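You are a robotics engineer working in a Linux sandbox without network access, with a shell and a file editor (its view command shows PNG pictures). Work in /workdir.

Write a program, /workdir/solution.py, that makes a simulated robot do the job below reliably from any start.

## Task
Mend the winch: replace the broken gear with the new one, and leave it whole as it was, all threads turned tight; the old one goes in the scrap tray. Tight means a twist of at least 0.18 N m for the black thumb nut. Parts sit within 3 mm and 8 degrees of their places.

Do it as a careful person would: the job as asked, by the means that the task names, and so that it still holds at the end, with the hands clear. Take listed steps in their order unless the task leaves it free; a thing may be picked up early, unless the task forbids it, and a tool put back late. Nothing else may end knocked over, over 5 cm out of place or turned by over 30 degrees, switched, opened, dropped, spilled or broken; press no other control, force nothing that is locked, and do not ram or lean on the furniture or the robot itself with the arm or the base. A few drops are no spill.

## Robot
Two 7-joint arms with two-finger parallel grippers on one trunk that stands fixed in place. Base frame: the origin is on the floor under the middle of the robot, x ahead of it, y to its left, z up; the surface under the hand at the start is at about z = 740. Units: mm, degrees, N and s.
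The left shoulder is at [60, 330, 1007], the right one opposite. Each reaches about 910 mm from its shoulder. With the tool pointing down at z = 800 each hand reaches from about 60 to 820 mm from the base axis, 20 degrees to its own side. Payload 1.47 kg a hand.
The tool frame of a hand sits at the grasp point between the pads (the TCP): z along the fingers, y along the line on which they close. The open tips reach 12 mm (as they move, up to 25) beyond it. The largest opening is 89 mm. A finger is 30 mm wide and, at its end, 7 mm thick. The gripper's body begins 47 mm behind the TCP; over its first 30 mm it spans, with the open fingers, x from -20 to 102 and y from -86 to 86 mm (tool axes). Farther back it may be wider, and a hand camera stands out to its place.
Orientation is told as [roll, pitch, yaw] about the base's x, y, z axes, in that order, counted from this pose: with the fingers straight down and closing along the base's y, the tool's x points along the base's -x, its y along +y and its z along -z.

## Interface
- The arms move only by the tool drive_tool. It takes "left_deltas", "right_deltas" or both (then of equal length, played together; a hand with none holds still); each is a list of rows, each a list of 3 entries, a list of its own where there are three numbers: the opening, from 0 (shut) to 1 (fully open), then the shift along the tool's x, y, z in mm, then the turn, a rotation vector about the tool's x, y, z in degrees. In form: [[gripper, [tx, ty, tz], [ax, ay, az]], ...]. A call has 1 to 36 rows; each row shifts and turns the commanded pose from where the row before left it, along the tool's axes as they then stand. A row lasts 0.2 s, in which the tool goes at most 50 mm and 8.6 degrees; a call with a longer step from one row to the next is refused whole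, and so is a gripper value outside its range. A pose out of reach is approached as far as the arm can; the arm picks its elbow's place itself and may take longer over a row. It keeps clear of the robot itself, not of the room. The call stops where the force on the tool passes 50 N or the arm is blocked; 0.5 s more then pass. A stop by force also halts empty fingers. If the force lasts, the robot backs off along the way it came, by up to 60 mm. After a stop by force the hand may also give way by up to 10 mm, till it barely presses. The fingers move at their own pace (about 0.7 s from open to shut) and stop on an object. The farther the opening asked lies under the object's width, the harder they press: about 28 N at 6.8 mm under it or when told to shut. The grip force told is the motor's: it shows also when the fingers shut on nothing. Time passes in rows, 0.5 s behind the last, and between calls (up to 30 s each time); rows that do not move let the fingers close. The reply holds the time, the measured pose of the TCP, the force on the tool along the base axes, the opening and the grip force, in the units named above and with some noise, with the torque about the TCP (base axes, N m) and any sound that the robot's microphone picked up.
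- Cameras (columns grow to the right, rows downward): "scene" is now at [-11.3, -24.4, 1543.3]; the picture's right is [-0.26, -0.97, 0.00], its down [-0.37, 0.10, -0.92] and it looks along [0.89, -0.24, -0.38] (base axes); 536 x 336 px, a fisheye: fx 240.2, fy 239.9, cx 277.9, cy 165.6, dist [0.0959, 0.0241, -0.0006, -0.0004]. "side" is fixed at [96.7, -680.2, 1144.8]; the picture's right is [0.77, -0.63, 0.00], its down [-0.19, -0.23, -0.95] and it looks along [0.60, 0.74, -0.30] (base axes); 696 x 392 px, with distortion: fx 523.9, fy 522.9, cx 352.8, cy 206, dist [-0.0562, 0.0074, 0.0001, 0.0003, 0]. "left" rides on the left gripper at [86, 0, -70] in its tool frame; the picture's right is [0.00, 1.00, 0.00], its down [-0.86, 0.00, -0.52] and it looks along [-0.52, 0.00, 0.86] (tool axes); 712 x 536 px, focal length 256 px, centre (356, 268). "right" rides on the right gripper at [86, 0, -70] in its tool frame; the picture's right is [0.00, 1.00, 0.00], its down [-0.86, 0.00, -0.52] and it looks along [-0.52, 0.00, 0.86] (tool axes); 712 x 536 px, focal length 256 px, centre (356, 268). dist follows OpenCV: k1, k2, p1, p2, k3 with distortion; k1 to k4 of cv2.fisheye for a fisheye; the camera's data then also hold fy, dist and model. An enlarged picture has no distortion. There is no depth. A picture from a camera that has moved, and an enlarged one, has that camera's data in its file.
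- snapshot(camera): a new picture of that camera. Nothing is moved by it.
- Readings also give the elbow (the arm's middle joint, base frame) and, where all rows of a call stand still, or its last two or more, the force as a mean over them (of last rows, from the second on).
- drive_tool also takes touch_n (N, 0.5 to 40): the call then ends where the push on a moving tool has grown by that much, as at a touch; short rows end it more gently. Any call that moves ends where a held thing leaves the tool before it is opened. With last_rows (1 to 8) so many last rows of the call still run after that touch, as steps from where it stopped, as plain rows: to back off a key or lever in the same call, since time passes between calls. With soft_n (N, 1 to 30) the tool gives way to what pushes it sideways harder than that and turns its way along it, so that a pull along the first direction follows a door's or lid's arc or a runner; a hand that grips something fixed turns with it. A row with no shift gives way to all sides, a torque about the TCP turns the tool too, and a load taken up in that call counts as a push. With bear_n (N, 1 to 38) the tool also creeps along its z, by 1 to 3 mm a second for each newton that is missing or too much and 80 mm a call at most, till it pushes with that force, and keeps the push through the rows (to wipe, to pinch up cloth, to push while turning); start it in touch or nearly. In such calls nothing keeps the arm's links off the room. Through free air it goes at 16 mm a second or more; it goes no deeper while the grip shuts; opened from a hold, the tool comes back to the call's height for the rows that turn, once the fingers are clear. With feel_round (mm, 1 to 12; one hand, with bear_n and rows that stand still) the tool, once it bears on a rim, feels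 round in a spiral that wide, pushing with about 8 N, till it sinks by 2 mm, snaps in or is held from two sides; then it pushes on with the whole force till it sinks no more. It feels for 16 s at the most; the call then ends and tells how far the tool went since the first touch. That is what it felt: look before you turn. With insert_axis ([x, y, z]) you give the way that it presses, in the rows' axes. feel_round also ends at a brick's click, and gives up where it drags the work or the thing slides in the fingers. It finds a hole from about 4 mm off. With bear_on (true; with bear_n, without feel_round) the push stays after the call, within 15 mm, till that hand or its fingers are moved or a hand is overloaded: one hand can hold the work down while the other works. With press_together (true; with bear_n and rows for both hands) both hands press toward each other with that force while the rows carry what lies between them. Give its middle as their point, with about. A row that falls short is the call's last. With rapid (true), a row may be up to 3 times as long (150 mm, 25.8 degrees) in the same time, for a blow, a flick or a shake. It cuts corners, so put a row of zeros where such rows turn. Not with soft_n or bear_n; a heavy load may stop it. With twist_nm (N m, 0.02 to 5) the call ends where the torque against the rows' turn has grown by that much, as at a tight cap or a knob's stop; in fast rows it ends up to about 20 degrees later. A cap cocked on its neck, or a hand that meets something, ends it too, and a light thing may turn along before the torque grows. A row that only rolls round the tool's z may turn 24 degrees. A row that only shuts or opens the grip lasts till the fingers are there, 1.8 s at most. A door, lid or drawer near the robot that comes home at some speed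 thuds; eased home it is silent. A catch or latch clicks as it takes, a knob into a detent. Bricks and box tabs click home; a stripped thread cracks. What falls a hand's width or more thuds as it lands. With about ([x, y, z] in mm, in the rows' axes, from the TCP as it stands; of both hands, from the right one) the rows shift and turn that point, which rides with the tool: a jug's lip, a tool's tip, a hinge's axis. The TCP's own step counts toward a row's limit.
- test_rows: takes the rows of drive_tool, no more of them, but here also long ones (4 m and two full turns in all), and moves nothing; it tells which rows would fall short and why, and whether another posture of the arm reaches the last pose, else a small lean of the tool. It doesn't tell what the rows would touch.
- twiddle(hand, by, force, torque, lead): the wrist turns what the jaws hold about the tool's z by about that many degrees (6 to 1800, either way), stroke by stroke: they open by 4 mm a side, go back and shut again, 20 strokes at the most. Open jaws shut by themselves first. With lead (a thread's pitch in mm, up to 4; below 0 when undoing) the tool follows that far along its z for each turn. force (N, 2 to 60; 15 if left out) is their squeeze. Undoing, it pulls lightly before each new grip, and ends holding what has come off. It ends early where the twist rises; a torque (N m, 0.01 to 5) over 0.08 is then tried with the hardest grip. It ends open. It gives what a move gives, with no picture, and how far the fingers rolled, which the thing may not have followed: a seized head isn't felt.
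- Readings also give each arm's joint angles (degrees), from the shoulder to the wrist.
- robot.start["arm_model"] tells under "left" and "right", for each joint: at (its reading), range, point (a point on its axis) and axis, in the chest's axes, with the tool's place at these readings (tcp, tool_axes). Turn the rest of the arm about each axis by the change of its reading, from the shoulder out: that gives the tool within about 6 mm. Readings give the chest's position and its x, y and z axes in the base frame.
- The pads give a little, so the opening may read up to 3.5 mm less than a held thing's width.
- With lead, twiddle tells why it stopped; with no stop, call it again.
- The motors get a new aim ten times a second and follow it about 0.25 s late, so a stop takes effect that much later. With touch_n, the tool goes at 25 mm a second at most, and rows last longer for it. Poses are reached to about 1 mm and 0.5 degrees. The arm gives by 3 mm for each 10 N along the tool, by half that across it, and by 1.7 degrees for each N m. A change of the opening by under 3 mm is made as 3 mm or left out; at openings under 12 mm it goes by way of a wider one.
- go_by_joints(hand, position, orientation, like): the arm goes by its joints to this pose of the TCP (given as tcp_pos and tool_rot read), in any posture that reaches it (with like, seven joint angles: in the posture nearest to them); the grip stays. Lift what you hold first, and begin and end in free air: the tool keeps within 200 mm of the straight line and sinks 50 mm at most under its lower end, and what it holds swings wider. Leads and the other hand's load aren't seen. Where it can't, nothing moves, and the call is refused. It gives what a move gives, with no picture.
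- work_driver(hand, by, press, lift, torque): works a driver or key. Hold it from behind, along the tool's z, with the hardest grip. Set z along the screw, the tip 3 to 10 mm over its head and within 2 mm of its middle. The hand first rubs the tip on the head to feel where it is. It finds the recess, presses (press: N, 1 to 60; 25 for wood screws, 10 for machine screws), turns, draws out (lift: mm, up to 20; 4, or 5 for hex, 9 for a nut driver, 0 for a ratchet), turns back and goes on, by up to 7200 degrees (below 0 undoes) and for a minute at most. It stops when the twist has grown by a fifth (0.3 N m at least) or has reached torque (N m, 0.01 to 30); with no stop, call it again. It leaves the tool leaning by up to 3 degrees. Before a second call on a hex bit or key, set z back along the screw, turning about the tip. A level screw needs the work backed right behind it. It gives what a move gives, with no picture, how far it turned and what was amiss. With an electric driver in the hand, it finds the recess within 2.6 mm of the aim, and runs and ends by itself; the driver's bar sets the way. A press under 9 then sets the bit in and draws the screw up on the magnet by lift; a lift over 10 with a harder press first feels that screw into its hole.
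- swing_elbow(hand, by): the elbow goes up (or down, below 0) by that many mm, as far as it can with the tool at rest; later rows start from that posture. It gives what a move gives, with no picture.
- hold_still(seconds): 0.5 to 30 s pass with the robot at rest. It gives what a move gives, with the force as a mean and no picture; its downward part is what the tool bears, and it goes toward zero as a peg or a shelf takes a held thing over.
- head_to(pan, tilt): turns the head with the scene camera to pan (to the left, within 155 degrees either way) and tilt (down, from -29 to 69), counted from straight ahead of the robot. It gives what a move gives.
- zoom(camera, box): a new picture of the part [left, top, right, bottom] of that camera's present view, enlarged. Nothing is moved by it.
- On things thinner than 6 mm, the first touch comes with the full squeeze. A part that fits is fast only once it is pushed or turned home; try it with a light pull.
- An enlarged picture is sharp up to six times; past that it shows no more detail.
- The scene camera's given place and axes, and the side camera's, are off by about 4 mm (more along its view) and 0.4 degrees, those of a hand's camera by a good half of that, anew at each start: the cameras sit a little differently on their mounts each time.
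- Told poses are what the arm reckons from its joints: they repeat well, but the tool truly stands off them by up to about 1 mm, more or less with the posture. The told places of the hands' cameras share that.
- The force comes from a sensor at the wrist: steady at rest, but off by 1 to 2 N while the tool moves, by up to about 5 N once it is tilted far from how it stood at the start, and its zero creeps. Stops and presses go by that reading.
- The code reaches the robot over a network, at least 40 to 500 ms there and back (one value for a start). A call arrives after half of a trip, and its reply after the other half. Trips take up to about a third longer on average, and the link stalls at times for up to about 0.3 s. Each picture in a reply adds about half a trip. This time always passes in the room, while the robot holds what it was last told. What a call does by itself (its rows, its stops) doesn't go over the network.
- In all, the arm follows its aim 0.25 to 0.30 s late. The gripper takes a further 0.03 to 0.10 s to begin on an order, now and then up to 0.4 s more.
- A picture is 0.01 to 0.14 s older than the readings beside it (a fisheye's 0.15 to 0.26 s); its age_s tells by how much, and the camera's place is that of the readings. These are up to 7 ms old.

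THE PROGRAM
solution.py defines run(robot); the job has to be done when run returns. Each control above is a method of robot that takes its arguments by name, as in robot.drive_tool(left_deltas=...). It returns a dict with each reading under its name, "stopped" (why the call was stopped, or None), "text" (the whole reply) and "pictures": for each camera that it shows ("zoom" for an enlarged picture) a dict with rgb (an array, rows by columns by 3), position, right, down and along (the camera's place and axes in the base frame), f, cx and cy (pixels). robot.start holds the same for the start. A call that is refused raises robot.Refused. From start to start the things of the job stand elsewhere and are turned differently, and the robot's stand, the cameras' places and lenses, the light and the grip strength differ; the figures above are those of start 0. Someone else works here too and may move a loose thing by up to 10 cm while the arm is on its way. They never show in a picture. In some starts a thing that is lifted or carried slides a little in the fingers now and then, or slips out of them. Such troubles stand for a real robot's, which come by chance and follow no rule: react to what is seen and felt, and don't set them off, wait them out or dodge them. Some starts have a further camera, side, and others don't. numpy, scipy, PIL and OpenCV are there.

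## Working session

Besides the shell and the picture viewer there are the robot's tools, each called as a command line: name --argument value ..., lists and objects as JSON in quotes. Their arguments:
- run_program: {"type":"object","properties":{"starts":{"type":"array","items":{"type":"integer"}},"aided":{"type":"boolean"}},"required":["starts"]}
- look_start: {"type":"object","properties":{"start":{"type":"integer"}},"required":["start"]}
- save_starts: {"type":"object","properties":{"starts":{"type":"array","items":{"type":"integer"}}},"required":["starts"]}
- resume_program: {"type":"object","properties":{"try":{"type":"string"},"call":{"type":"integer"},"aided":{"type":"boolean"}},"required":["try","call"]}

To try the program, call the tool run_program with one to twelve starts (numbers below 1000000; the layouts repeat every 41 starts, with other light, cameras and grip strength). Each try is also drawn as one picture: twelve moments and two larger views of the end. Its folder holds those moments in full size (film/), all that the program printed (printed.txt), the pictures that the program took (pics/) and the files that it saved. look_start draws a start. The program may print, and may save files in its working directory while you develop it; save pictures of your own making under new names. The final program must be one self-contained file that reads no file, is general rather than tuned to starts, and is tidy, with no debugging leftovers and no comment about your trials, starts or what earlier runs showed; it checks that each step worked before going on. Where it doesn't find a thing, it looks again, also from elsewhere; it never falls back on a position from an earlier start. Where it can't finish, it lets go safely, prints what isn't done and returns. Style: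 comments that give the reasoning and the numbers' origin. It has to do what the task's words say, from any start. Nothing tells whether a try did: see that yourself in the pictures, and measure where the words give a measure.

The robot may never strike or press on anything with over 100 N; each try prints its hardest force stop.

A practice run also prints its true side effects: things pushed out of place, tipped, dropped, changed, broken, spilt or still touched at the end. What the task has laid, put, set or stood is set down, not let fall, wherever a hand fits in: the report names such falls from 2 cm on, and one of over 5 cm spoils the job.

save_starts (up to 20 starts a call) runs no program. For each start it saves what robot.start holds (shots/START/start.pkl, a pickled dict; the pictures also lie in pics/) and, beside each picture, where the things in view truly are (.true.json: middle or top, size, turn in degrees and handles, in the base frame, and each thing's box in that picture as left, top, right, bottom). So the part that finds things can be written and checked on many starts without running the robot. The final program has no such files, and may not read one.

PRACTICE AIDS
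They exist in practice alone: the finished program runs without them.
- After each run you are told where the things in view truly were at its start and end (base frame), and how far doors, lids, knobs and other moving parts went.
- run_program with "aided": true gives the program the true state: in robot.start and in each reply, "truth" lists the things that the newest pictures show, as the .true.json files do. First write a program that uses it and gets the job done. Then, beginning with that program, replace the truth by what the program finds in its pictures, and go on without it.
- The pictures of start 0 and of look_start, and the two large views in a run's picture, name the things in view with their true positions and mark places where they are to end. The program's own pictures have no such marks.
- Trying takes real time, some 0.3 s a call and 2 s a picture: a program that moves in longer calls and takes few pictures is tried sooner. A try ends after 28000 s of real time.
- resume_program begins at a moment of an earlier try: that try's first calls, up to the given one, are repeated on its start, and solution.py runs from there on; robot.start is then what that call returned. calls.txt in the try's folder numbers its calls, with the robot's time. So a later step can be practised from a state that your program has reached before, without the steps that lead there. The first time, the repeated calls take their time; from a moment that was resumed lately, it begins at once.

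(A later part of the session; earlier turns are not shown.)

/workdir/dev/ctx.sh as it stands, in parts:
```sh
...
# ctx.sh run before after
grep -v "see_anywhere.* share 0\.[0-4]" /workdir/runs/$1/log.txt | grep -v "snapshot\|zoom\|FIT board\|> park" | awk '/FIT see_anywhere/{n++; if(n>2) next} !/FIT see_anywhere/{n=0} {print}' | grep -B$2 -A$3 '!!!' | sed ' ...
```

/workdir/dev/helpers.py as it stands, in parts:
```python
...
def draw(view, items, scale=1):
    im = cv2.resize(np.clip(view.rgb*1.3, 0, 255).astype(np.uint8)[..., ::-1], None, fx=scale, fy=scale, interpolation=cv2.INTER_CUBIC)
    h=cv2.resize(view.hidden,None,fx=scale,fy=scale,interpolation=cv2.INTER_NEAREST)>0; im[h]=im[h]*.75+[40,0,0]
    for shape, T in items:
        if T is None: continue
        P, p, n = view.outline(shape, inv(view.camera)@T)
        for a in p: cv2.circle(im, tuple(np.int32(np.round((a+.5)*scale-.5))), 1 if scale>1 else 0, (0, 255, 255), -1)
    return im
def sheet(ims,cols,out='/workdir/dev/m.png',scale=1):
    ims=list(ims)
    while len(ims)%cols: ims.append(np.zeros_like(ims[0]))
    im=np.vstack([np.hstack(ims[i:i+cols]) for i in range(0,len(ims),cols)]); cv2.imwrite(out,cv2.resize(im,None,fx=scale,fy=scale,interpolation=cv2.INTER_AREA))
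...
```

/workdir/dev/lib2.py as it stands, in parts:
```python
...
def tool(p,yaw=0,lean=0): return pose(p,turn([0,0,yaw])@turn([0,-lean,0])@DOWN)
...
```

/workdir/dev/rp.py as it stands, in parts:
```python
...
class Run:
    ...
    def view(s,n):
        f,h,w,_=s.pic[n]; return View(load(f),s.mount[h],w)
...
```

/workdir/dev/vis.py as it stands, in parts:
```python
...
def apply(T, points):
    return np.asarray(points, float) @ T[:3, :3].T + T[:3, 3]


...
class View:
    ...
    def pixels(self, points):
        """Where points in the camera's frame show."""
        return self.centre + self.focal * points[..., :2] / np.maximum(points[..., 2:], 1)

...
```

run_program --starts '[63,64,65,66,67,68,69,70,82,83,84,85]' --aided true

```text
start 63: the program ran to its end; ended at 954 s after 496 calls; force stops 0; side effects: none; picture: runs/020_start63/film.png
truly, at the start (base frame, mm): motor pinion middle [696.0, -9.0, 784.0], turned -90.0 degrees; winch drum middle [696.0, -105.0, 784.0], turned -90.0 degrees; new gear middle [566.0, 85.0, 751.0], turned 77.0 degrees; red bridge plate middle [696.0, -63.0, 799.0], turned -90.0 degrees; black thumb nut middle [696.0, -50.0, 808.0], turned -90.0 degrees; broken gear middle [698.0, -50.0, 784.0], turned -90.0 degrees; scrap top [676.0, -340.0, 744.0], turned -90.0 degrees; scrap tray middle [676.0, -340.0, 755.0], turned -90.0 degrees
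truly, at the end (base frame, mm): motor pinion middle [696.0, -9.0, 784.0], turned -90.0 degrees; winch drum middle [696.0, -105.0, 784.0], turned -90.0 degrees; new gear middle [696.0, -50.0, 784.0], turned -72.0 degrees; red bridge plate middle [696.0, -63.0, 799.0], turned -90.0 degrees; black thumb nut middle [696.0, -50.0, 808.0], turned -173.0 degrees; broken gear middle [678.0, -342.0, 755.0], turned -123.0 degrees; scrap top [676.0, -340.0, 744.0], turned -90.0 degrees; scrap tray middle [676.0, -340.0, 755.0], turned -90.0 degrees
Done: find the winch, the new gear and the scrap tray.
Trying again: dropped on purpose.
Trying again: dropped on purpose.
Trying again: dropped on purpose.
Done: take the thumb nut off.
Trying again: dropped on purpose.
Trying again: the bridge plate has left the fingers.
Trying again: dropped on purpose.
Trying again: dropped on purpose.
Trying again: the fingers closed to 0 mm, not to 28.
Done: take the bridge plate off.
Trying again: dropped on purpose.
Trying again: dropped on purpose.
Done: put the broken gear in the scrap tray.
Trying again: dropped on purpose.
Trying again: dropped on purpose.
Done: fit the new gear.
Done: put the bridge plate back.
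Done: put the thumb nut back.
Done: turn the thumb nut tight.
Done: take the hands clear.
robot time 954.2

start 64: the program ran to its end; ended at 882 s after 498 calls; force stops 0; side effects: none; picture: runs/020_start64/film.png
truly, at the start (base frame, mm): motor pinion middle [696.0, -9.0, 784.0], turned -90.0 degrees; winch drum middle [696.0, -105.0, 784.0], turned -90.0 degrees; new gear middle [661.0, 192.0, 751.0], turned -160.0 degrees; red bridge plate middle [696.0, -63.0, 799.0], turned -90.0 degrees; black thumb nut middle [696.0, -50.0, 808.0], turned -90.0 degrees; broken gear middle [698.0, -50.0, 784.0], turned -90.0 degrees; scrap top [676.0, -340.0, 744.0], turned -90.0 degrees; scrap tray middle [676.0, -340.0, 755.0], turned -90.0 degrees
truly, at the end (base frame, mm): motor pinion middle [696.0, -9.0, 784.0], turned -90.0 degrees; winch drum middle [696.0, -105.0, 784.0], turned -90.0 degrees; new gear middle [696.0, -50.0, 784.0], turned -71.0 degrees; red bridge plate middle [696.0, -62.0, 799.0], turned -90.0 degrees; black thumb nut middle [696.0, -50.0, 808.0], turned 37.0 degrees; broken gear middle [679.0, -340.0, 755.0], turned -54.0 degrees; scrap top [676.0, -340.0, 744.0], turned -90.0 degrees; scrap tray middle [676.0, -340.0, 755.0], turned -90.0 degrees
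Done: find the winch, the new gear and the scrap tray.
Trying again: dropped on purpose.
Trying again: dropped on purpose.
Trying again: dropped on purpose.
Done: take the thumb nut off.
Trying again: dropped on purpose.
Trying again: dropped on purpose.
Trying again: dropped on purpose.
Done: take the bridge plate off.
Trying again: dropped on purpose.
Trying again: dropped on purpose.
Trying again: the broken gear has left the fingers.
Done: put the broken gear in the scrap tray.
Trying again: dropped on purpose.
Trying again: dropped on purpose.
Done: fit the new gear.
Done: put the bridge plate back.
Done: put the thumb nut back.
Done: turn the thumb nut tight.
Done: take the hands clear.
robot time 882.1

start 65: the program ran to its end; ended at 1448 s after 757 calls; force stops 0; side effects: none; picture: runs/020_start65/film.png
truly, at the start (base frame, mm): motor pinion middle [596.0, 41.0, 784.0], turned -90.0 degrees; winch drum middle [596.0, -55.0, 784.0], turned -90.0 degrees; new gear middle [565.0, 256.0, 751.0], turned -165.0 degrees; red bridge plate middle [596.0, -13.0, 799.0], turned -90.0 degrees; black thumb nut middle [596.0, 0.0, 808.0], turned -90.0 degrees; broken gear middle [598.0, 0.0, 784.0], turned -90.0 degrees; scrap top [576.0, -290.0, 744.0], turned -90.0 degrees; scrap tray middle [576.0, -290.0, 755.0], turned -90.0 degrees
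truly, at the end (base frame, mm): motor pinion middle [596.0, 41.0, 784.0], turned -90.0 degrees; winch drum middle [596.0, -55.0, 784.0], turned -92.0 degrees; new gear middle [596.0, 0.0, 784.0], turned 37.0 degrees; red bridge plate middle [597.0, -13.0, 799.0], turned -90.0 degrees; black thumb nut middle [596.0, 0.0, 808.0], turned 125.0 degrees; broken gear middle [575.0, -290.0, 755.0], turned 114.0 degrees; scrap top [576.0, -290.0, 744.0], turned -90.0 degrees; scrap tray middle [576.0, -290.0, 755.0], turned -90.0 degrees
Done: find the winch, the new gear and the scrap tray.
Trying again: dropped on purpose.
Trying again: dropped on purpose.
Trying again: dropped on purpose.
Done: take the thumb nut off.
Trying again: dropped on purpose.
Trying again: dropped on purpose.
Trying again: dropped on purpose.
Done: take the bridge plate off.
Trying again: dropped on purpose.
Trying again: the fingers closed to 0 mm, not to 20.
Trying again: dropped on purpose.
Done: put the broken gear in the scrap tray.
Trying again: dropped on purpose.
Trying again: dropped on purpose.
Done: fit the new gear.
Done: put the bridge plate back.
Done: put the thumb nut back.
Done: turn the thumb nut tight.
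Done: take the hands clear.
robot time 1448.0

start 66: the program ran to its end; ended at 1142 s after 644 calls; force stops 0; side effects: none; picture: runs/020_start66/film.png
truly, at the start (base frame, mm): motor pinion middle [646.0, 41.0, 784.0], turned -90.0 degrees; winch drum middle [646.0, -55.0, 784.0], turned -90.0 degrees; new gear middle [506.0, 135.0, 751.0], turned -120.0 degrees; red bridge plate middle [646.0, -13.0, 799.0], turned -90.0 degrees; black thumb nut middle [646.0, 0.0, 808.0], turned -90.0 degrees; broken gear middle [648.0, 0.0, 784.0], turned -90.0 degrees; scrap top [626.0, -290.0, 744.0], turned -90.0 degrees; scrap tray middle [626.0, -290.0, 755.0], turned -90.0 degrees
truly, at the end (base frame, mm): motor pinion middle [646.0, 41.0, 784.0], turned -100.0 degrees; winch drum middle [646.0, -55.0, 784.0], turned -93.0 degrees; new gear middle [646.0, 0.0, 784.0], turned -158.0 degrees; red bridge plate middle [646.0, -13.0, 799.0], turned -90.0 degrees; black thumb nut middle [646.0, 0.0, 808.0], turned -122.0 degrees; broken gear middle [627.0, -293.0, 755.0], turned -136.0 degrees; scrap top [626.0, -290.0, 744.0], turned -90.0 degrees; scrap tray middle [626.0, -290.0, 755.0], turned -90.0 degrees
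Done: find the winch, the new gear and the scrap tray.
Trying again: dropped on purpose.
Trying again: the thumb nut has left the fingers.
Trying again: the thumb nut has left the fingers.
Trying again: dropped on purpose.
Trying again: dropped on purpose.
Done: take the thumb nut off.
Trying again: dropped on purpose.
Trying again: dropped on purpose.
Trying again: dropped on purpose.
Done: take the bridge plate off.
Trying again: dropped on purpose.
Trying again: dropped on purpose.
Done: put the broken gear in the scrap tray.
Trying again: dropped on purpose.
Trying again: dropped on purpose.
Done: fit the new gear.
Trying again: the bridge plate has left the fingers.
Done: put the bridge plate back.
Done: put the thumb nut back.
Done: turn the thumb nut tight.
Done: take the hands clear.
robot time 1141.6

start 67: the program ran to its end; ended at 883 s after 510 calls; force stops 0; side effects: none; picture: runs/020_start67/film.png
truly, at the start (base frame, mm): motor pinion middle [646.0, 41.0, 784.0], turned -90.0 degrees; winch drum middle [646.0, -55.0, 784.0], turned -90.0 degrees; new gear middle [783.0, 188.0, 751.0], turned 42.0 degrees; red bridge plate middle [646.0, -13.0, 799.0], turned -90.0 degrees; black thumb nut middle [646.0, 0.0, 808.0], turned -90.0 degrees; broken gear middle [648.0, 0.0, 784.0], turned -90.0 degrees; scrap top [626.0, -290.0, 744.0], turned -90.0 degrees
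truly, at the end (base frame, mm): motor pinion middle [646.0, 41.0, 784.0], turned -90.0 degrees; winch drum middle [646.0, -55.0, 784.0], turned -90.0 degrees; new gear middle [646.0, 0.0, 784.0], turned 54.0 degrees; red bridge plate middle [646.0, -13.0, 799.0], turned -90.0 degrees; black thumb nut middle [646.0, 0.0, 808.0], turned -2.0 degrees; broken gear middle [629.0, -293.0, 755.0], turned -119.0 degrees; scrap top [626.0, -290.0, 744.0], turned -90.0 degrees; scrap tray middle [626.0, -290.0, 755.0], turned -90.0 degrees
Done: find the winch, the new gear and the scrap tray.
Trying again: dropped on purpose.
Trying again: dropped on purpose.
Trying again: dropped on purpose.
Trying again: the thumb nut has left the fingers.
Done: take the thumb nut off.
Trying again: dropped on purpose.
Trying again: dropped on purpose.
Trying again: dropped on purpose.
Done: take the bridge plate off.
Trying again: dropped on purpose.
Trying again: dropped on purpose.
Done: put the broken gear in the scrap tray.
Trying again: dropped on purpose.
Trying again: dropped on purpose.
Done: fit the new gear.
Trying again: the bridge plate has left the fingers.
Done: put the bridge plate back.
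Done: put the thumb nut back.
Done: turn the thumb nut tight.
Done: take the hands clear.
robot time 882.5

start 68: the program ran to its end; ended at 1248 s after 697 calls; force stops 0; side effects: none; picture: runs/020_start68/film.png
truly, at the start (base frame, mm): motor pinion middle [696.0, 91.0, 784.0], turned -90.0 degrees; winch drum middle [696.0, -5.0, 784.0], turned -90.0 degrees; new gear middle [617.0, 275.0, 751.0], turned 65.0 degrees; red bridge plate middle [696.0, 37.0, 799.0], turned -90.0 degrees; black thumb nut middle [696.0, 50.0, 808.0], turned -90.0 degrees; broken gear middle [698.0, 50.0, 784.0], turned -90.0 degrees; scrap top [676.0, -240.0, 744.0], turned -90.0 degrees
truly, at the end (base frame, mm): motor pinion middle [696.0, 91.0, 784.0], turned -90.0 degrees; winch drum middle [696.0, -5.0, 784.0], turned -90.0 degrees; new gear middle [696.0, 51.0, 784.0], turned 126.0 degrees; red bridge plate middle [697.0, 37.0, 799.0], turned -90.0 degrees; black thumb nut middle [696.0, 50.0, 808.0], turned 129.0 degrees; broken gear middle [679.0, -242.0, 755.0], turned -115.0 degrees; scrap top [676.0, -240.0, 744.0], turned -90.0 degrees; scrap tray middle [676.0, -240.0, 755.0], turned -90.0 degrees
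Done: find the winch, the new gear and the scrap tray.
Trying again: the thumb nut has left the fingers.
Trying again: the thumb nut has left the fingers.
Done: take the thumb nut off.
Trying again: dropped on purpose.
Trying again: dropped on purpose.
Trying again: dropped on purpose.
Done: take the bridge plate off.
Trying again: dropped on purpose.
Trying again: dropped on purpose.
Done: put the broken gear in the scrap tray.
Trying again: dropped on purpose.
Trying again: the new gear has left the fingers.
Trying again: dropped on purpose.
Done: fit the new gear.
Done: put the bridge plate back.
Done: put the thumb nut back.
Done: turn the thumb nut tight.
Done: take the hands clear.
robot time 1248.3

start 69: the program ran to its end; ended at 1869 s after 1085 calls; force stops 0; side effects: none; picture: runs/020_start69/film.png
truly, at the start (base frame, mm): motor pinion middle [596.0, -9.0, 784.0], turned -90.0 degrees; winch drum middle [596.0, -105.0, 784.0], turned -90.0 degrees; new gear middle [464.0, -8.0, 751.0], turned 116.0 degrees; red bridge plate middle [596.0, -63.0, 799.0], turned -90.0 degrees; black thumb nut middle [596.0, -50.0, 808.0], turned -90.0 degrees; broken gear middle [598.0, -50.0, 784.0], turned -90.0 degrees; scrap top [576.0, -340.0, 744.0], turned -90.0 degrees; scrap tray middle [576.0, -340.0, 755.0], turned -90.0 degrees
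truly, at the end (base frame, mm): motor pinion middle [596.0, -9.0, 784.0], turned -90.0 degrees; winch drum middle [596.0, -105.0, 784.0], turned -88.0 degrees; new gear middle [596.0, -49.0, 784.0], turned -54.0 degrees; red bridge plate middle [596.0, -62.0, 799.0], turned -90.0 degrees; black thumb nut middle [596.0, -50.0, 808.0], turned 82.0 degrees; broken gear middle [578.0, -343.0, 755.0], turned -120.0 degrees; scrap top [576.0, -340.0, 744.0], turned -90.0 degrees; scrap tray middle [576.0, -340.0, 755.0], turned -90.0 degrees
Done: find the winch, the new gear and the scrap tray.
Trying again: dropped on purpose.
Trying again: dropped on purpose.
Trying again: dropped on purpose.
Done: take the thumb nut off.
Trying again: the bridge plate has left the fingers.
Trying again: dropped on purpose.
Trying again: dropped on purpose.
Trying again: the fingers met something on their way to the bridge plate.
Trying again: the fingers met something on their way to the bridge plate.
Trying again: the fingers met something on their way to the bridge plate.
Trying again: dropped on purpose.
Trying again: the bridge plate has left the fingers.
Done: take the bridge plate off.
Trying again: dropped on purpose.
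Trying again: dropped on purpose.
Trying again: the broken gear has left the fingers.
Done: put the broken gear in the scrap tray.
Trying again: the new gear isn't where it was.
Trying again: dropped on purpose.
Trying again: dropped on purpose.
Done: fit the new gear.
Done: put the bridge plate back.
Done: put the thumb nut back.
Done: turn the thumb nut tight.
Done: take the hands clear.
robot time 1868.9

start 70: the program ran to its end; ended at 995 s after 529 calls; force stops 0; side effects: none; picture: runs/020_start70/film.png
truly, at the start (base frame, mm): motor pinion middle [646.0, 41.0, 784.0], turned -90.0 degrees; winch drum middle [646.0, -55.0, 784.0], turned -90.0 degrees; new gear middle [538.0, 189.0, 751.0], turned -96.0 degrees; red bridge plate middle [646.0, -13.0, 799.0], turned -90.0 degrees; black thumb nut middle [646.0, 0.0, 808.0], turned -90.0 degrees; broken gear middle [648.0, 0.0, 784.0], turned -90.0 degrees; scrap top [626.0, -290.0, 744.0], turned -90.0 degrees; scrap tray middle [626.0, -290.0, 755.0], turned -90.0 degrees
truly, at the end (base frame, mm): motor pinion middle [646.0, 41.0, 784.0], turned -90.0 degrees; winch drum middle [646.0, -55.0, 784.0], turned -90.0 degrees; new gear middle [646.0, 1.0, 784.0], turned -162.0 degrees; red bridge plate middle [647.0, -12.0, 799.0], turned -90.0 degrees; black thumb nut middle [646.0, 0.0, 808.0], turned 135.0 degrees; broken gear middle [629.0, -293.0, 755.0], turned -108.0 degrees; scrap top [626.0, -290.0, 744.0], turned -90.0 degrees; scrap tray middle [626.0, -290.0, 755.0], turned -90.0 degrees
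Done: find the winch, the new gear and the scrap tray.
Trying again: dropped on purpose.
Trying again: dropped on purpose.
Trying again: dropped on purpose.
Done: take the thumb nut off.
Trying again: dropped on purpose.
Trying again: dropped on purpose.
Trying again: dropped on purpose.
Done: take the bridge plate off.
Trying again: dropped on purpose.
Trying again: dropped on purpose.
Done: put the broken gear in the scrap tray.
Trying again: dropped on purpose.
Trying again: dropped on purpose.
Done: fit the new gear.
Done: put the bridge plate back.
Done: put the thumb nut back.
Done: turn the thumb nut tight.
Done: take the hands clear.
robot time 994.4

start 82: the program ran to its end; ended at 1263 s after 606 calls; force stops 0; side effects: none; picture: runs/020_start82/film.png
truly, at the start (base frame, mm): motor pinion middle [646.0, 41.0, 784.0], turned -90.0 degrees; winch drum middle [646.0, -55.0, 784.0], turned -90.0 degrees; new gear middle [663.0, 308.0, 751.0], turned 4.0 degrees; red bridge plate middle [646.0, -13.0, 799.0], turned -90.0 degrees; black thumb nut middle [646.0, 0.0, 808.0], turned -90.0 degrees; broken gear middle [648.0, 0.0, 784.0], turned -90.0 degrees; scrap top [626.0, -290.0, 744.0], turned -90.0 degrees; scrap tray middle [626.0, -290.0, 755.0], turned -90.0 degrees
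truly, at the end (base frame, mm): motor pinion middle [646.0, 41.0, 784.0], turned -90.0 degrees; winch drum middle [646.0, -55.0, 784.0], turned -90.0 degrees; new gear middle [646.0, 0.0, 784.0], turned -144.0 degrees; red bridge plate middle [646.0, -13.0, 799.0], turned -90.0 degrees; black thumb nut middle [646.0, 0.0, 808.0], turned -161.0 degrees; broken gear middle [629.0, -292.0, 755.0], turned -118.0 degrees; scrap top [626.0, -290.0, 744.0], turned -90.0 degrees; scrap tray middle [626.0, -290.0, 755.0], turned -90.0 degrees
Done: find the winch, the new gear and the scrap tray.
Trying again: dropped on purpose.
Trying again: dropped on purpose.
Trying again: dropped on purpose.
Done: take the thumb nut off.
Trying again: dropped on purpose.
Trying again: dropped on purpose.
Trying again: dropped on purpose.
Done: take the bridge plate off.
Trying again: dropped on purpose.
Trying again: dropped on purpose.
Done: put the broken gear in the scrap tray.
Trying again: dropped on purpose.
Trying again: dropped on purpose.
Done: fit the new gear.
Done: put the bridge plate back.
Trying again: the thumb nut isn't where it was.
Done: put the thumb nut back.
Done: turn the thumb nut tight.
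Done: take the hands clear.
robot time 1263.0

start 83: the program ran to its end; ended at 995 s after 559 calls; force stops 0; side effects: none; picture: runs/020_start83/film.png
truly, at the start (base frame, mm): motor pinion middle [596.0, 41.0, 784.0], turned -90.0 degrees; winch drum middle [596.0, -55.0, 784.0], turned -90.0 degrees; new gear middle [689.0, 180.0, 751.0], turned -29.0 degrees; red bridge plate middle [596.0, -13.0, 799.0], turned -90.0 degrees; black thumb nut middle [596.0, 0.0, 808.0], turned -90.0 degrees; broken gear middle [598.0, 0.0, 784.0], turned -90.0 degrees; scrap top [576.0, -290.0, 744.0], turned -90.0 degrees; scrap tray middle [576.0, -290.0, 755.0], turned -90.0 degrees
truly, at the end (base frame, mm): motor pinion middle [596.0, 41.0, 784.0], turned -90.0 degrees; winch drum middle [596.0, -55.0, 784.0], turned -90.0 degrees; new gear middle [596.0, 0.0, 784.0], turned 0.0 degrees; red bridge plate middle [596.0, -12.0, 799.0], turned -90.0 degrees; black thumb nut middle [596.0, 0.0, 808.0], turned -39.0 degrees; broken gear middle [579.0, -292.0, 755.0], turned -98.0 degrees; scrap top [576.0, -290.0, 744.0], turned -90.0 degrees; scrap tray middle [576.0, -290.0, 755.0], turned -90.0 degrees
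Done: find the winch, the new gear and the scrap tray.
Trying again: dropped on purpose.
Trying again: dropped on purpose.
Trying again: the thumb nut has left the fingers.
Trying again: dropped on purpose.
Done: take the thumb nut off.
Trying again: dropped on purpose.
Trying again: the bridge plate isn't where it was.
Trying again: dropped on purpose.
Trying again: dropped on purpose.
Done: take the bridge plate off.
Trying again: dropped on purpose.
Trying again: dropped on purpose.
Done: put the broken gear in the scrap tray.
Trying again: dropped on purpose.
Trying again: dropped on purpose.
Done: fit the new gear.
Done: put the bridge plate back.
Done: put the thumb nut back.
Done: turn the thumb nut tight.
Done: take the hands clear.
robot time 994.5

start 84: the program ran to its end; ended at 371 s after 168 calls; force stops 0; side effects: none; picture: runs/020_start84/film.png
truly, at the start (base frame, mm): motor pinion middle [596.0, 141.0, 784.0], turned -90.0 degrees; winch drum middle [596.0, 45.0, 784.0], turned -90.0 degrees; new gear middle [482.0, 117.0, 751.0], turned -44.0 degrees; red bridge plate middle [596.0, 87.0, 799.0], turned -90.0 degrees; black thumb nut middle [596.0, 100.0, 808.0], turned -90.0 degrees; broken gear middle [598.0, 100.0, 784.0], turned -90.0 degrees; scrap top [576.0, -190.0, 744.0], turned -90.0 degrees; scrap tray middle [576.0, -190.0, 755.0], turned -90.0 degrees
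truly, at the end (base frame, mm): motor pinion middle [596.0, 141.0, 784.0], turned -90.0 degrees; winch drum middle [596.0, 45.0, 784.0], turned -90.0 degrees; new gear middle [482.0, 117.0, 751.0], turned -44.0 degrees; red bridge plate middle [596.0, 87.0, 799.0], turned -90.0 degrees; black thumb nut middle [192.0, 179.0, 752.0], turned 40.0 degrees; broken gear middle [598.0, 100.0, 784.0], turned -90.0 degrees; scrap top [576.0, -190.0, 744.0], turned -90.0 degrees; scrap tray middle [576.0, -190.0, 755.0], turned -90.0 degrees
Done: find the winch, the new gear and the scrap tray.
Trying again: dropped on purpose.
Giving up: the thumb nut wasn't found. Not done: take the thumb nut off; take the bridge plate off; put the broken gear in the scrap tray; fit the new gear; put the bridge plate back; put the thumb nut back; turn the thumb nut tight; take the hands clear.
robot time 371.0

start 85: the program ran to its end; ended at 1867 s after 916 calls; force stops 0; side effects: none; picture: runs/020_start85/film.png
truly, at the start (base frame, mm): motor pinion middle [596.0, -9.0, 784.0], turned -90.0 degrees; winch drum middle [596.0, -105.0, 784.0], turned -90.0 degrees; new gear middle [448.0, -25.0, 751.0], turned -134.0 degrees; red bridge plate middle [596.0, -63.0, 799.0], turned -90.0 degrees; black thumb nut middle [596.0, -50.0, 808.0], turned -90.0 degrees; broken gear middle [598.0, -50.0, 784.0], turned -90.0 degrees; scrap top [576.0, -340.0, 744.0], turned -90.0 degrees; scrap tray middle [576.0, -340.0, 755.0], turned -90.0 degrees
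truly, at the end (base frame, mm): motor pinion middle [596.0, -9.0, 784.0], turned -93.0 degrees; winch drum middle [596.0, -105.0, 784.0], turned -90.0 degrees; new gear middle [596.0, -49.0, 784.0], turned -34.0 degrees; red bridge plate middle [597.0, -62.0, 799.0], turned -90.0 degrees; black thumb nut middle [596.0, -50.0, 808.0], turned 146.0 degrees; broken gear middle [577.0, -343.0, 755.0], turned -156.0 degrees; scrap top [576.0, -340.0, 744.0], turned -90.0 degrees; scrap tray middle [576.0, -340.0, 755.0], turned -90.0 degrees
Done: find the winch, the new gear and the scrap tray.
Trying again: dropped on purpose.
Trying again: dropped on purpose.
Trying again: dropped on purpose.
Done: take the thumb nut off.
Trying again: dropped on purpose.
Trying again: dropped on purpose.
Trying again: dropped on purpose.
Done: take the bridge plate off.
Trying again: dropped on purpose.
Trying again: dropped on purpose.
Done: put the broken gear in the scrap tray.
Trying again: the new gear isn't where it was.
Trying again: dropped on purpose.
Trying again: dropped on purpose.
Done: fit the new gear.
Trying again: the bridge plate isn't where it was.
Done: put the bridge plate back.
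Done: put the thumb nut back.
Done: turn the thumb nut tight.
Done: take the hands clear.
robot time 1867.0
```

```bash
cd /workdir/dev; cat > t21.py <<'EOF'
from rp import *
r=Run('020_start84'); P=np.array([192,179,752.]); ims=[]
snaps=[n for n in r.pic if n>66]
print(snaps)
for n in snaps:
    v=r.view(n); q=apply(inv(v.camera),P); p=v.pixels(q)
    if 0<p[0]<712 and 0<p[1]<536 and q[2]>0:
        print(n,v.tool[:3,3],p,v.hidden[int(p[1]),int(p[0])]); im=draw(v,[]); cv2.circle(im,tuple(p.astype(int)),25,(0,255,255),1); ims.append(im)
sheet(ims[:6],3,scale=.7)
EOF
python3 t21.py; grep -n '> see_anywhere\|< see_anywhere' ../runs/020_start84/log.txt | cut -c1-160 | head -20; python3 stats.py 020 | cut -c1-250
```

```text
[83, 85, 87, 89, 91, 93, 96, 98, 101, 103, 105, 107, 109, 111, 113, 115, 118, 120, 124, 126, 130, 132, 135, 137, 141, 144, 147, 150, 155, 157, 161, 164]
115 [376.  100.8 899.5] [566.8 246.5] 0
126 [376.8 271.3 900.2] [612.6 146.4] 0
138: 159.0 > see_anywhere thumb nut ['.', '.'] [591.3  100.92 933.06]
177: 159.0 < see_anywhere [np.float64(0.30357142857142855), '[741.63 181.27 753.05] yaw -169.8 tilt 90.0'] cpu 4.4
186: 169.0 > see_anywhere thumb nut ['.', '.'] [556.09 100.92 740.3 ]
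225: 169.0 < see_anywhere [np.float64(0.422680412371134), '[594.49 164.25 756.77] yaw -53.8 tilt 1.5'] cpu 5.0
233: 181.6 > see_anywhere thumb nut ['.', '.'] [716.09 100.92 740.3 ]
254: 181.6 < see_anywhere [np.float64(0.3368421052631579), '[621.81 171.49 765.05] yaw 0.3 tilt 90.0'] cpu 3.5
262: 196.3 > see_anywhere thumb nut ['.', '.'] [556.09 -69.08 740.3 ]
301: 196.3 < see_anywhere [np.float64(0.5362318840579711), '[ 618.57 -246.66  753.05] yaw 74.1 tilt 90.0'] cpu 5.1
309: 211.2 > see_anywhere thumb nut ['.', '.'] [556.09 270.92 740.3 ]
354: 211.2 < see_anywhere [np.float64(0.37777777777777777), '[563.96 224.29 753.05] yaw 91.1 tilt 90.0'] cpu 5.7
361: 224.9 > see_anywhere thumb nut ['.', '.'] [716.09 -69.08 740.3 ]
379: 224.9 < see_anywhere [np.float64(0.3523809523809524), '[626.73  57.25 765.05] yaw 35.5 tilt 90.0'] cpu 3.6
386: 236.6 > see_anywhere thumb nut ['.', '.'] [716.09 270.92 740.3 ]
416: 236.6 < see_anywhere [np.float64(0.3283582089552239), '[559.71 224.05 753.05] yaw 93.3 tilt 90.0'] cpu 4.1
423: 248.7 > see_anywhere thumb nut ['.', '.'] [376.09 100.92 740.3 ]
438: 248.7 < see_anywhere [np.float64(0.6721311475409836), '[190.11 180.37 740.  ] yaw -86.5 tilt 0.0'] cpu 3.3
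446: 261.9 > see_anywhere thumb nut ['.', '.'] [376.09 -69.08 740.3 ]
458: 261.9 < see_anywhere [np.float64(0.5507246376811594), '[ 545.55 -146.19  756.69] yaw 89.4 tilt 11.1'] cpu 3.2
467: 275.5 > see_anywhere thumb nut ['.', '.'] [376.09 270.92 740.3 ]
479: 275.5 < see_anywhere [np.float64(0.40625), '[512.   127.91 752.7 ] yaw -160.0 tilt 180.0'] cpu 2.8
020_start63 FORCE 439.4    #231 r drive 3 {'touch_n': 8.0} [591.3, -64.6, 768.3] [0.2, -0.1, -92.8] F [-1.6, -2.4, 8.6] Tz -0.09 w 40.3
020_start63 FORCE 440.8    #232 r drive 1  [591.3, -62.2, 770.6] [0.2, 0.1, -92.8] F [-0.5, -0.3, 11.5] Tz 0.01 w 0.0
020_start69 FORCE 579.3    #335 r drive 3 {'touch_n': 8.0} [490.3, -90.7, 768.4] [0.4, -0.1, -98.0] F [-2.1, -3.3, 10.7] Tz -0.11 w 40.3
020_start69 FORCE 580.4    #336 r drive 1  [490.8, -89.3, 769.4] [0.1, 0.1, -97.7] F [0.1, -0.7, 11.0] Tz 0.13 w 28.5
020_start82 thumb nut winch 1103.0 < start_thread False cpu 0.0
('leaning_fits', 'black thumb nut') 408 median 0.93 0.11(020/84) 0.12(020/84) 0.12(020/84) 0.12(020/84)
('leaning_fits', 'broken gear') 204 median 0.52 0.15(020/65) 0.19(020/69) 0.20(020/69) 0.20(020/69)
('leaning_fits', 'new gear') 128 median 0.79 0.40(020/68) 0.41(020/68) 0.41(020/68) 0.47(020/68)
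('leaning_fits', 'red bridge plate') 292 median 0.98 0.71(020/83) 0.76(020/64) 0.76(020/64) 0.76(020/64)
('line_up', 'black thumb nut') 29 median 0.98 0.48(020/68) 0.95(020/82) 0.96(020/65) 0.96(020/85)
('line_up', 'broken gear') 11 median 0.73 0.64(020/82) 0.71(020/68) 0.71(020/69) 0.72(020/66)
('line_up', 'new gear') 22 median 0.96 0.93(020/82) 0.93(020/82) 0.94(020/65) 0.95(020/64)
('line_up', 'red bridge plate') 26 median 0.98 0.93(020/64) 0.93(020/82) 0.94(020/83) 0.94(020/83)
('resting_fits', 'black thumb nut') 3414 median 0.26 0.00(020/63) 0.00(020/63) 0.00(020/63) 0.00(020/63)
('resting_fits', 'broken gear') 306 median 0.36 0.07(020/65) 0.08(020/65) 0.10(020/65) 0.12(020/69)
('resting_fits', 'new gear') 192 median 0.66 0.14(020/68) 0.22(020/67) 0.23(020/68) 0.24(020/68)
('resting_fits', 'red bridge plate') 296 median 0.50 0.08(020/66) 0.09(020/82) 0.10(020/82) 0.12(020/64)
('see_again', 'black thumb nut') 148 median 0.96 0.09(020/82) 0.48(020/66) 0.50(020/66) 0.59(020/82)
('see_again', 'broken gear') 104 median 0.70 0.37(020/82) 0.44(020/66) 0.47(020/66) 0.48(020/82)
('see_again', 'new gear') 93 median 0.87 0.00(020/69) 0.07(020/85) 0.53(020/64) 0.66(020/69)
('see_again', 'red bridge plate') 129 median 0.99 0.00(020/83) 0.00(020/85) 0.79(020/66) 0.80(020/83)
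('see_leaflet', 'leaflet') 12 median 0.91 0.73(020/84) 0.75(020/66) 0.75(020/70) 0.85(020/82)
('see_mesh', 'motor pinion') 22 median 0.00 0.00(020/65) 0.00(020/65) 0.00(020/66) 0.00(020/66)
('see_mesh', 'winch drum') 22 median 0.95 0.02(020/64) 0.07(020/70) 0.10(020/64) 0.23(020/85)
('see_on_table', 'new gear') 23 median 0.85 0.73(020/66) 0.73(020/66) 0.75(020/84) 0.75(020/84)
('see_on_table', 'scrap tray') 351 median 0.81 0.45(020/65) 0.45(020/70) 0.46(020/65) 0.46(020/67)
('see_winch', 'board') 604 median 0.83 0.14(020/82) 0.44(020/83) 0.45(020/66) 0.45(020/69)
('survey', 'board') 12 median 0.82 0.62(020/70) 0.68(020/66) 0.77(020/65) 0.79(020/63)
thumb nut table [-3.7, -0.3, -0.3, 0.2, 0.3, 0.6, 1.3, 1.6, 1.7, 2.1, 2.2, 2.3, 2.3]
broken gear tray [-0.7, -0.7, -0.6, -0.4, -0.2, -0.1, 0.0, 0.1, 0.1, 0.2, 0.3, 0.3, 0.3, 0.4, 0.4, 0.4, 0.5, 0.6, 0.6, 0.6, 0.6, 0.7, 0.7, 0.8, 0.9, 1.1, 9.5]
new gear winch [-0.6, -0.5, -0.5, -0.4, -0.4, -0.3, -0.3, -0.1, -0.1, -0.1, 0.0, 0.1, 0.2, 0.2, 0.2, 0.2, 0.4, 25.6, 25.6, 25.6, 25.7, 26.0, 26.1, 38.0, 38.4]
bridge plate winch [-0.7, -0.6, -0.6, -0.5, -0.5, -0.2, -0.1, -0.0, -0.0, 0.0, 0.2]
thumb nut winch [-1.6, -1.0, -0.9, -0.8, -0.5, -0.4, -0.2, -0.2, -0.1, 0.0, 0.0, 0.1]
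bridge plate table [-0.7, -0.4, -0.3, -0.2]
['strokes: 2', 'stopped: the twist at the wrist rose to the torque asked for'] 11
('feel_round', 'new gear winch') 8
left elbow ymax [360, 386, 395, 437, 374, 410, 484, 394, 386, 389, 413, 368]
```

View /workdir/dev/m.png

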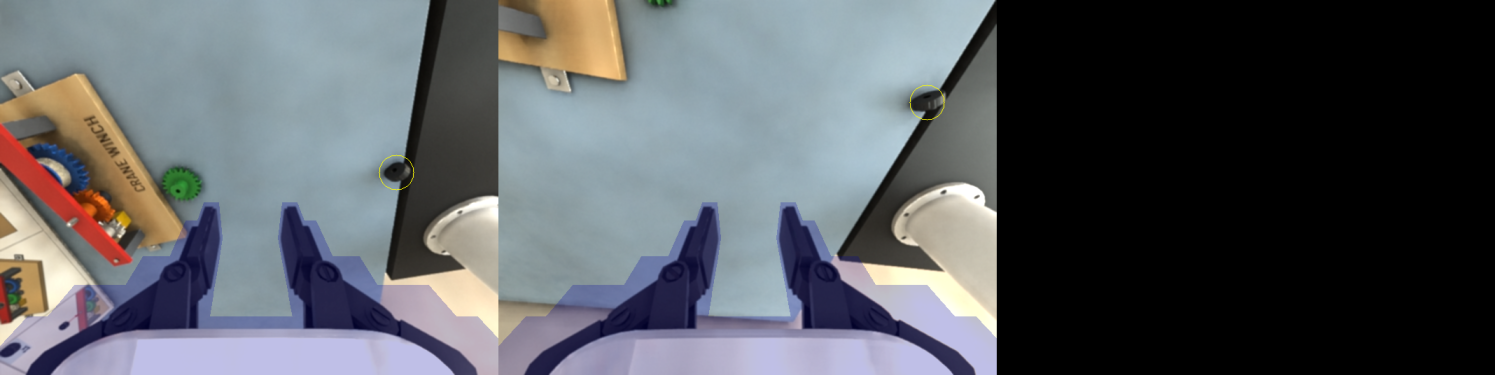

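```bash
cd /workdir; L=runs/020_start82/log.txt; n=$(grep -n '> move thumb nut winch' $L | head -1 | cut -d: -f1); tail -n +$n $L | grep -v 'snapshot\|zoom\|resting_fits\|leaning_fits\|> park' | sed 's/ q7.*el \[[^]]*\]//; s/; the commanded.*//' | cut -c1-220 | head -75; grep -h 'see_mesh motor' runs/01[345]*/log.txt runs/020*/log.txt | awk '{print $9}' | sort -n | awk '{a[NR]=$1} END{print NR, a[int(NR*.5)],a[int(NR*.75)],a[int(NR*.9)],a[NR]}'
```

```text
1036.6 > move thumb nut winch
1036.6 > plan ['left', 'right'] thumb nut winch
1036.6 < plan ['left', '[494.71  56.86 767.56] yaw -172.2 tilt 180.0'] cpu 0.4
1036.6 > take left thumb nut [494.71  56.86 767.56] yaw -172.2 tilt 180.0
1036.6 > approach left thumb nut [494.71  56.86 767.56] yaw -172.2 tilt 180.0
1039.5    #499 l drive 1  [479.7, 350.4, 1129.8] [-0.1, 0.3, 43.0] F [0.3, 0.0, -0.3] Tz -0.01 w 38.7 
1044.1    #500 r drive 18  [481.1, -350.2, 1130.9] [0.0, 0.1, -42.6] F [-0.4, -0.3, -0.3] Tz -0.01 w 40.3 
1048.1    #501 l drive 15  [495.0, 55.6, 849.0] [-0.4, 0.0, 8.4] F [0.1, -0.5, -0.5] Tz -0.01 w 38.7 
1048.1   FIT see_again black thumb nut n 1 share 0.09 [494.68  59.93 740.  ] yaw 17.6 tilt 0.0 moved [-0.02  3.07  0.    0.    0.   -0.24] TRUE [480.0, 61.0, 746.0] yaw -16.0 tilt 0 z [740.0, 753.0]
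1048.1 !!! approach Mishap("the thumb nut isn't where it was")
1048.1 > let_go
1050.4    #504 l drive 1  [495.1, 55.7, 849.1] [-0.4, 0.0, 8.4] F [0.1, -0.5, -0.5] Tz -0.01 w 38.7 
1053.2    #505 l drive 9 {'touch_n': 20} [494.9, 55.7, 873.9] [-0.4, 0.0, 8.4] F [0.0, -0.1, -0.8] Tz 0.0 w 38.7 
1054.7    #506 l drive 3  [495.5, 56.5, 929.2] [-0.4, 0.0, 8.4] F [0.1, -0.1, -0.5] Tz 0.0 w 38.7 
1054.7 > seek thumb nut [494.71  56.86 740.  ]
1056.0    #507 l drive 2  [494.2, 57.5, 900.4] [0.2, 0.1, 7.4] F [0.2, -0.2, -0.5] Tz 0.0 w 38.7 
1059.5    #509 l drive 10  [494.9, 56.2, 899.1] [0.2, 0.1, 78.1] F [0.3, -0.3, -0.4] Tz 0.0 w 38.7 
1059.5 > see_anywhere thumb nut ['.', '.'] [494.71  56.86 740.  ]
1059.5   FIT see_anywhere black thumb nut n 2 share 0.07 [645.    -0.03 809.4 ] yaw 0.0 tilt 0.0  TRUE [480.0, 61.0, 746.0] yaw -16.0 tilt 0 z [740.0, 753.0]
1059.5 < see_anywhere [np.float64(1.0), '[481.21  61.39 740.  ] yaw -83.9 tilt 0.0'] cpu 3.5
1059.5 FOUND black thumb nut [-163.66   61.77    6.08] abs [481.21  61.39 746.35] tilt 0 TRUE [480.0, 61.0, 746.0] yaw -16.0 tilt 0 z [740.0, 753.0]
1059.5 > move thumb nut winch
1059.5 > plan ['left', 'right'] thumb nut winch
1059.5 < plan ['left', '[481.21  61.39 767.56] yaw -173.9 tilt 180.0'] cpu 0.4
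1059.5 > take left thumb nut [481.21  61.39 767.56] yaw -173.9 tilt 180.0
1059.5 > approach left thumb nut [481.21  61.39 767.56] yaw -173.9 tilt 180.0
1065.1    #511 l drive 1  [495.1, 56.6, 899.2] [0.1, 0.1, 78.1] F [0.1, -0.3, -0.5] Tz 0.0 w 38.7 
1068.2    #512 l drive 11  [480.2, 61.0, 847.3] [0.1, 0.1, 6.1] F [0.0, -0.3, -0.5] Tz 0.0 w 38.7 
1068.2   FIT see_again black thumb nut n 1 share 1.00 [481.39  61.47 740.  ] yaw -82.3 tilt 0.0 moved [0.18 0.08 0.   0.   0.   1.57] TRUE [480.0, 61.0, 746.0] yaw -16.0 tilt 0 z [740.0, 753.0]
1070.9    #515 l drive 3  [481.9, 61.6, 792.0] [-0.3, 0.2, 5.8] F [0.1, -0.1, -0.6] Tz 0.0 w 38.7 
1073.6    #516 l drive 9 {'touch_n': 8.0} [481.6, 60.9, 767.6] [-0.3, 0.2, 5.7] F [0.4, -0.3, -0.4] Tz 0.0 w 38.7 
1073.6   FIT see_again black thumb nut n 1 share 1.00 [481.73  61.52 740.  ] yaw -77.6 tilt 0.0 moved [0.33 0.06 0.   0.   0.   4.76] TRUE [480.0, 61.0, 746.0] yaw -16.0 tilt 0 z [740.0, 753.0]
1076.3    #519 l drive 3 {'touch_n': 8.0} [481.2, 61.8, 767.6] [0.2, -0.3, 6.2] F [0.4, -0.3, -0.4] Tz 0.0 w 38.7 
1077.6    #520 l drive 1  [481.3, 61.6, 766.9] [0.2, -0.3, 6.2] F [0.4, -0.4, 0.0] Tz 0.0 w 23.9 
1077.6 > put_on left
1077.6 > carry left winch
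1081.1    #521 l drive 13 {'touch_n': 12} [481.1, 61.6, 809.1] [0.2, -0.3, 6.2] F [0.1, -0.1, -0.5] Tz 0.0 w 23.9 
1084.7    #522 l drive 13  [644.4, 0.2, 852.0] [-0.1, -0.1, 13.9] F [0.1, -0.1, -0.7] Tz 0.0 w 23.9 
1088.0    #523 l drive 11  [644.0, 0.4, 852.1] [0.0, 0.1, -109.3] F [-0.1, -0.1, -0.9] Tz 0.0 w 23.9 
1088.0 > line_up left winch
1088.0   FIT board share 0.91 [646.79   0.73 740.08] yaw -0.2 tilt 0.0
1088.0   FIT line_up black thumb nut n 1 share 0.95 [645.25  -0.04 825.31] yaw 166.9 tilt 0.5 moved [ 0.04 -0.01  0.4  -0.   -0.    0.  ] TRUE [645.0, 0.0, 832.0] yaw -131.0 tilt 1 z [825.0, 839.0]
1088.0 < line_up [646.79   0.73 808.58] yaw 169.8 tilt 0.0 cpu 0.1
1091.0    #526 l drive 5 {'touch_n': 4} [645.9, 0.9, 845.3] [0.0, 0.2, -106.6] F [0.3, -0.1, -0.6] Tz 0.0 w 23.9 
1091.0 > line_up left winch
1091.0   FIT board share 0.91 [646.73   0.81 740.28] yaw -0.2 tilt 0.0
1091.0   FIT line_up black thumb nut n 1 share 1.00 [646.24   1.11 818.38] yaw 169.7 tilt 0.5 moved [0.   0.01 0.27 0.   0.   0.  ] TRUE [646.0, 1.0, 825.0] yaw -129.0 tilt 1 z [818.0, 832.0]
1091.0 < line_up [646.73   0.81 808.78] yaw 169.8 tilt 0.0 cpu 0.1
1093.8    #529 l drive 4 {'touch_n': 4} [646.6, 0.5, 840.0] [0.2, -0.3, -106.1] F [0.0, -0.1, -0.7] Tz 0.0 w 23.9 
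1093.8 > sink left [646.73   0.81 808.78] yaw 169.8 tilt 0.0
1093.8 > lower left [646.73   0.81 808.78] yaw 169.8 tilt 0.0
1095.5    #530 l drive 6 {'touch_n': 4} [646.3, 0.1, 835.2] [0.0, -0.3, -106.1] F [0.1, -0.4, -1.6] Tz -0.01 w 23.9 ['stopped in row 4 (left hand): TOUCH
1095.5 < lower -0.4619782632953502 cpu 0.0
1095.5 < sink True cpu 0.0
1095.5 > start_thread left
1096.8    #531 l drive 2  [646.1, 0.6, 836.7] [0.2, -0.3, -106.2] F [-0.1, -1.1, -0.7] Tz 0.0 w 23.9 
1100.4    #532 l drive 13  [646.6, 0.8, 835.9] [-0.3, 0.1, 11.0] F [0.4, -0.1, -0.7] Tz -0.01 w 23.9 
1100.4 > comes_away left
1103.0    #533 l drive 8 {'touch_n': 3} [646.7, 1.0, 840.7] [-0.2, 0.1, 11.1] F [0.2, -0.2, -0.9] Tz 0.0 w 23.9 
1103.0 < comes_away True cpu 0.0
1103.0 < start_thread False cpu 0.0
1103.0 > carry left winch
1105.1    #534 l drive 6 {'touch_n': 12} [646.7, 0.8, 855.2] [-0.2, 0.0, 11.1] F [0.2, -0.2, -0.9] Tz 0.0 w 23.9 
1106.5    #535 l drive 2  [646.5, 0.8, 854.9] [-0.2, 0.1, 13.5] F [0.1, -0.1, -0.7] Tz 0.0 w 23.9 
1109.8    #536 l drive 11  [646.8, 1.1, 854.8] [-0.3, -0.3, -109.0] F [0.1, -0.1, -0.4] Tz 0.0 w 23.9 
1109.8 > line_up left winch
1109.8   FIT board share 0.92 [646.57   0.84 740.21] yaw -0.2 tilt 0.0
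1109.8   FIT line_up black thumb nut n 1 share 1.00 [647.25   0.86 828.44] yaw 167.2 tilt 0.0 moved [ 0.02 -0.    0.36  0.   -0.    0.  ] TRUE [647.0, 1.0, 835.0] yaw -131.0 tilt 0 z [829.0, 842.0]
1109.8 < line_up [646.57   0.84 808.71] yaw 169.8 tilt 0.0 cpu 0.1
1112.9    #539 l drive 5 {'touch_n': 4} [645.8, 0.3, 844.5] [0.3, -0.1, -106.4] F [0.2, -0.1, -0.8] Tz 0.0 w 23.9 
1112.9 > line_up left winch
1112.9   FIT board share 0.93 [646.6    0.79 740.13] yaw -0.2 tilt 0.0
1112.9   FIT line_up black thumb nut n 1 share 0.98 [646.34   0.5  817.55] yaw 169.9 tilt 0.0 moved [-0.06  0.02 -0.18  0.   -0.    0.  ] TRUE [646.0, 1.0, 824.0] yaw -128.0 tilt 1 z [818.0, 831.0]
1112.9 < line_up [646.6    0.79 808.63] yaw 169.8 tilt 0.0 cpu 0.1
1115.8    #542 l drive 4 {'touch_n': 4} [646.7, 0.6, 839.7] [-0.3, 0.2, -106.5] F [0.1, -0.1, -0.7] Tz 0.0 w 23.9 
76 0.00 0.77 0.90 0.94
```

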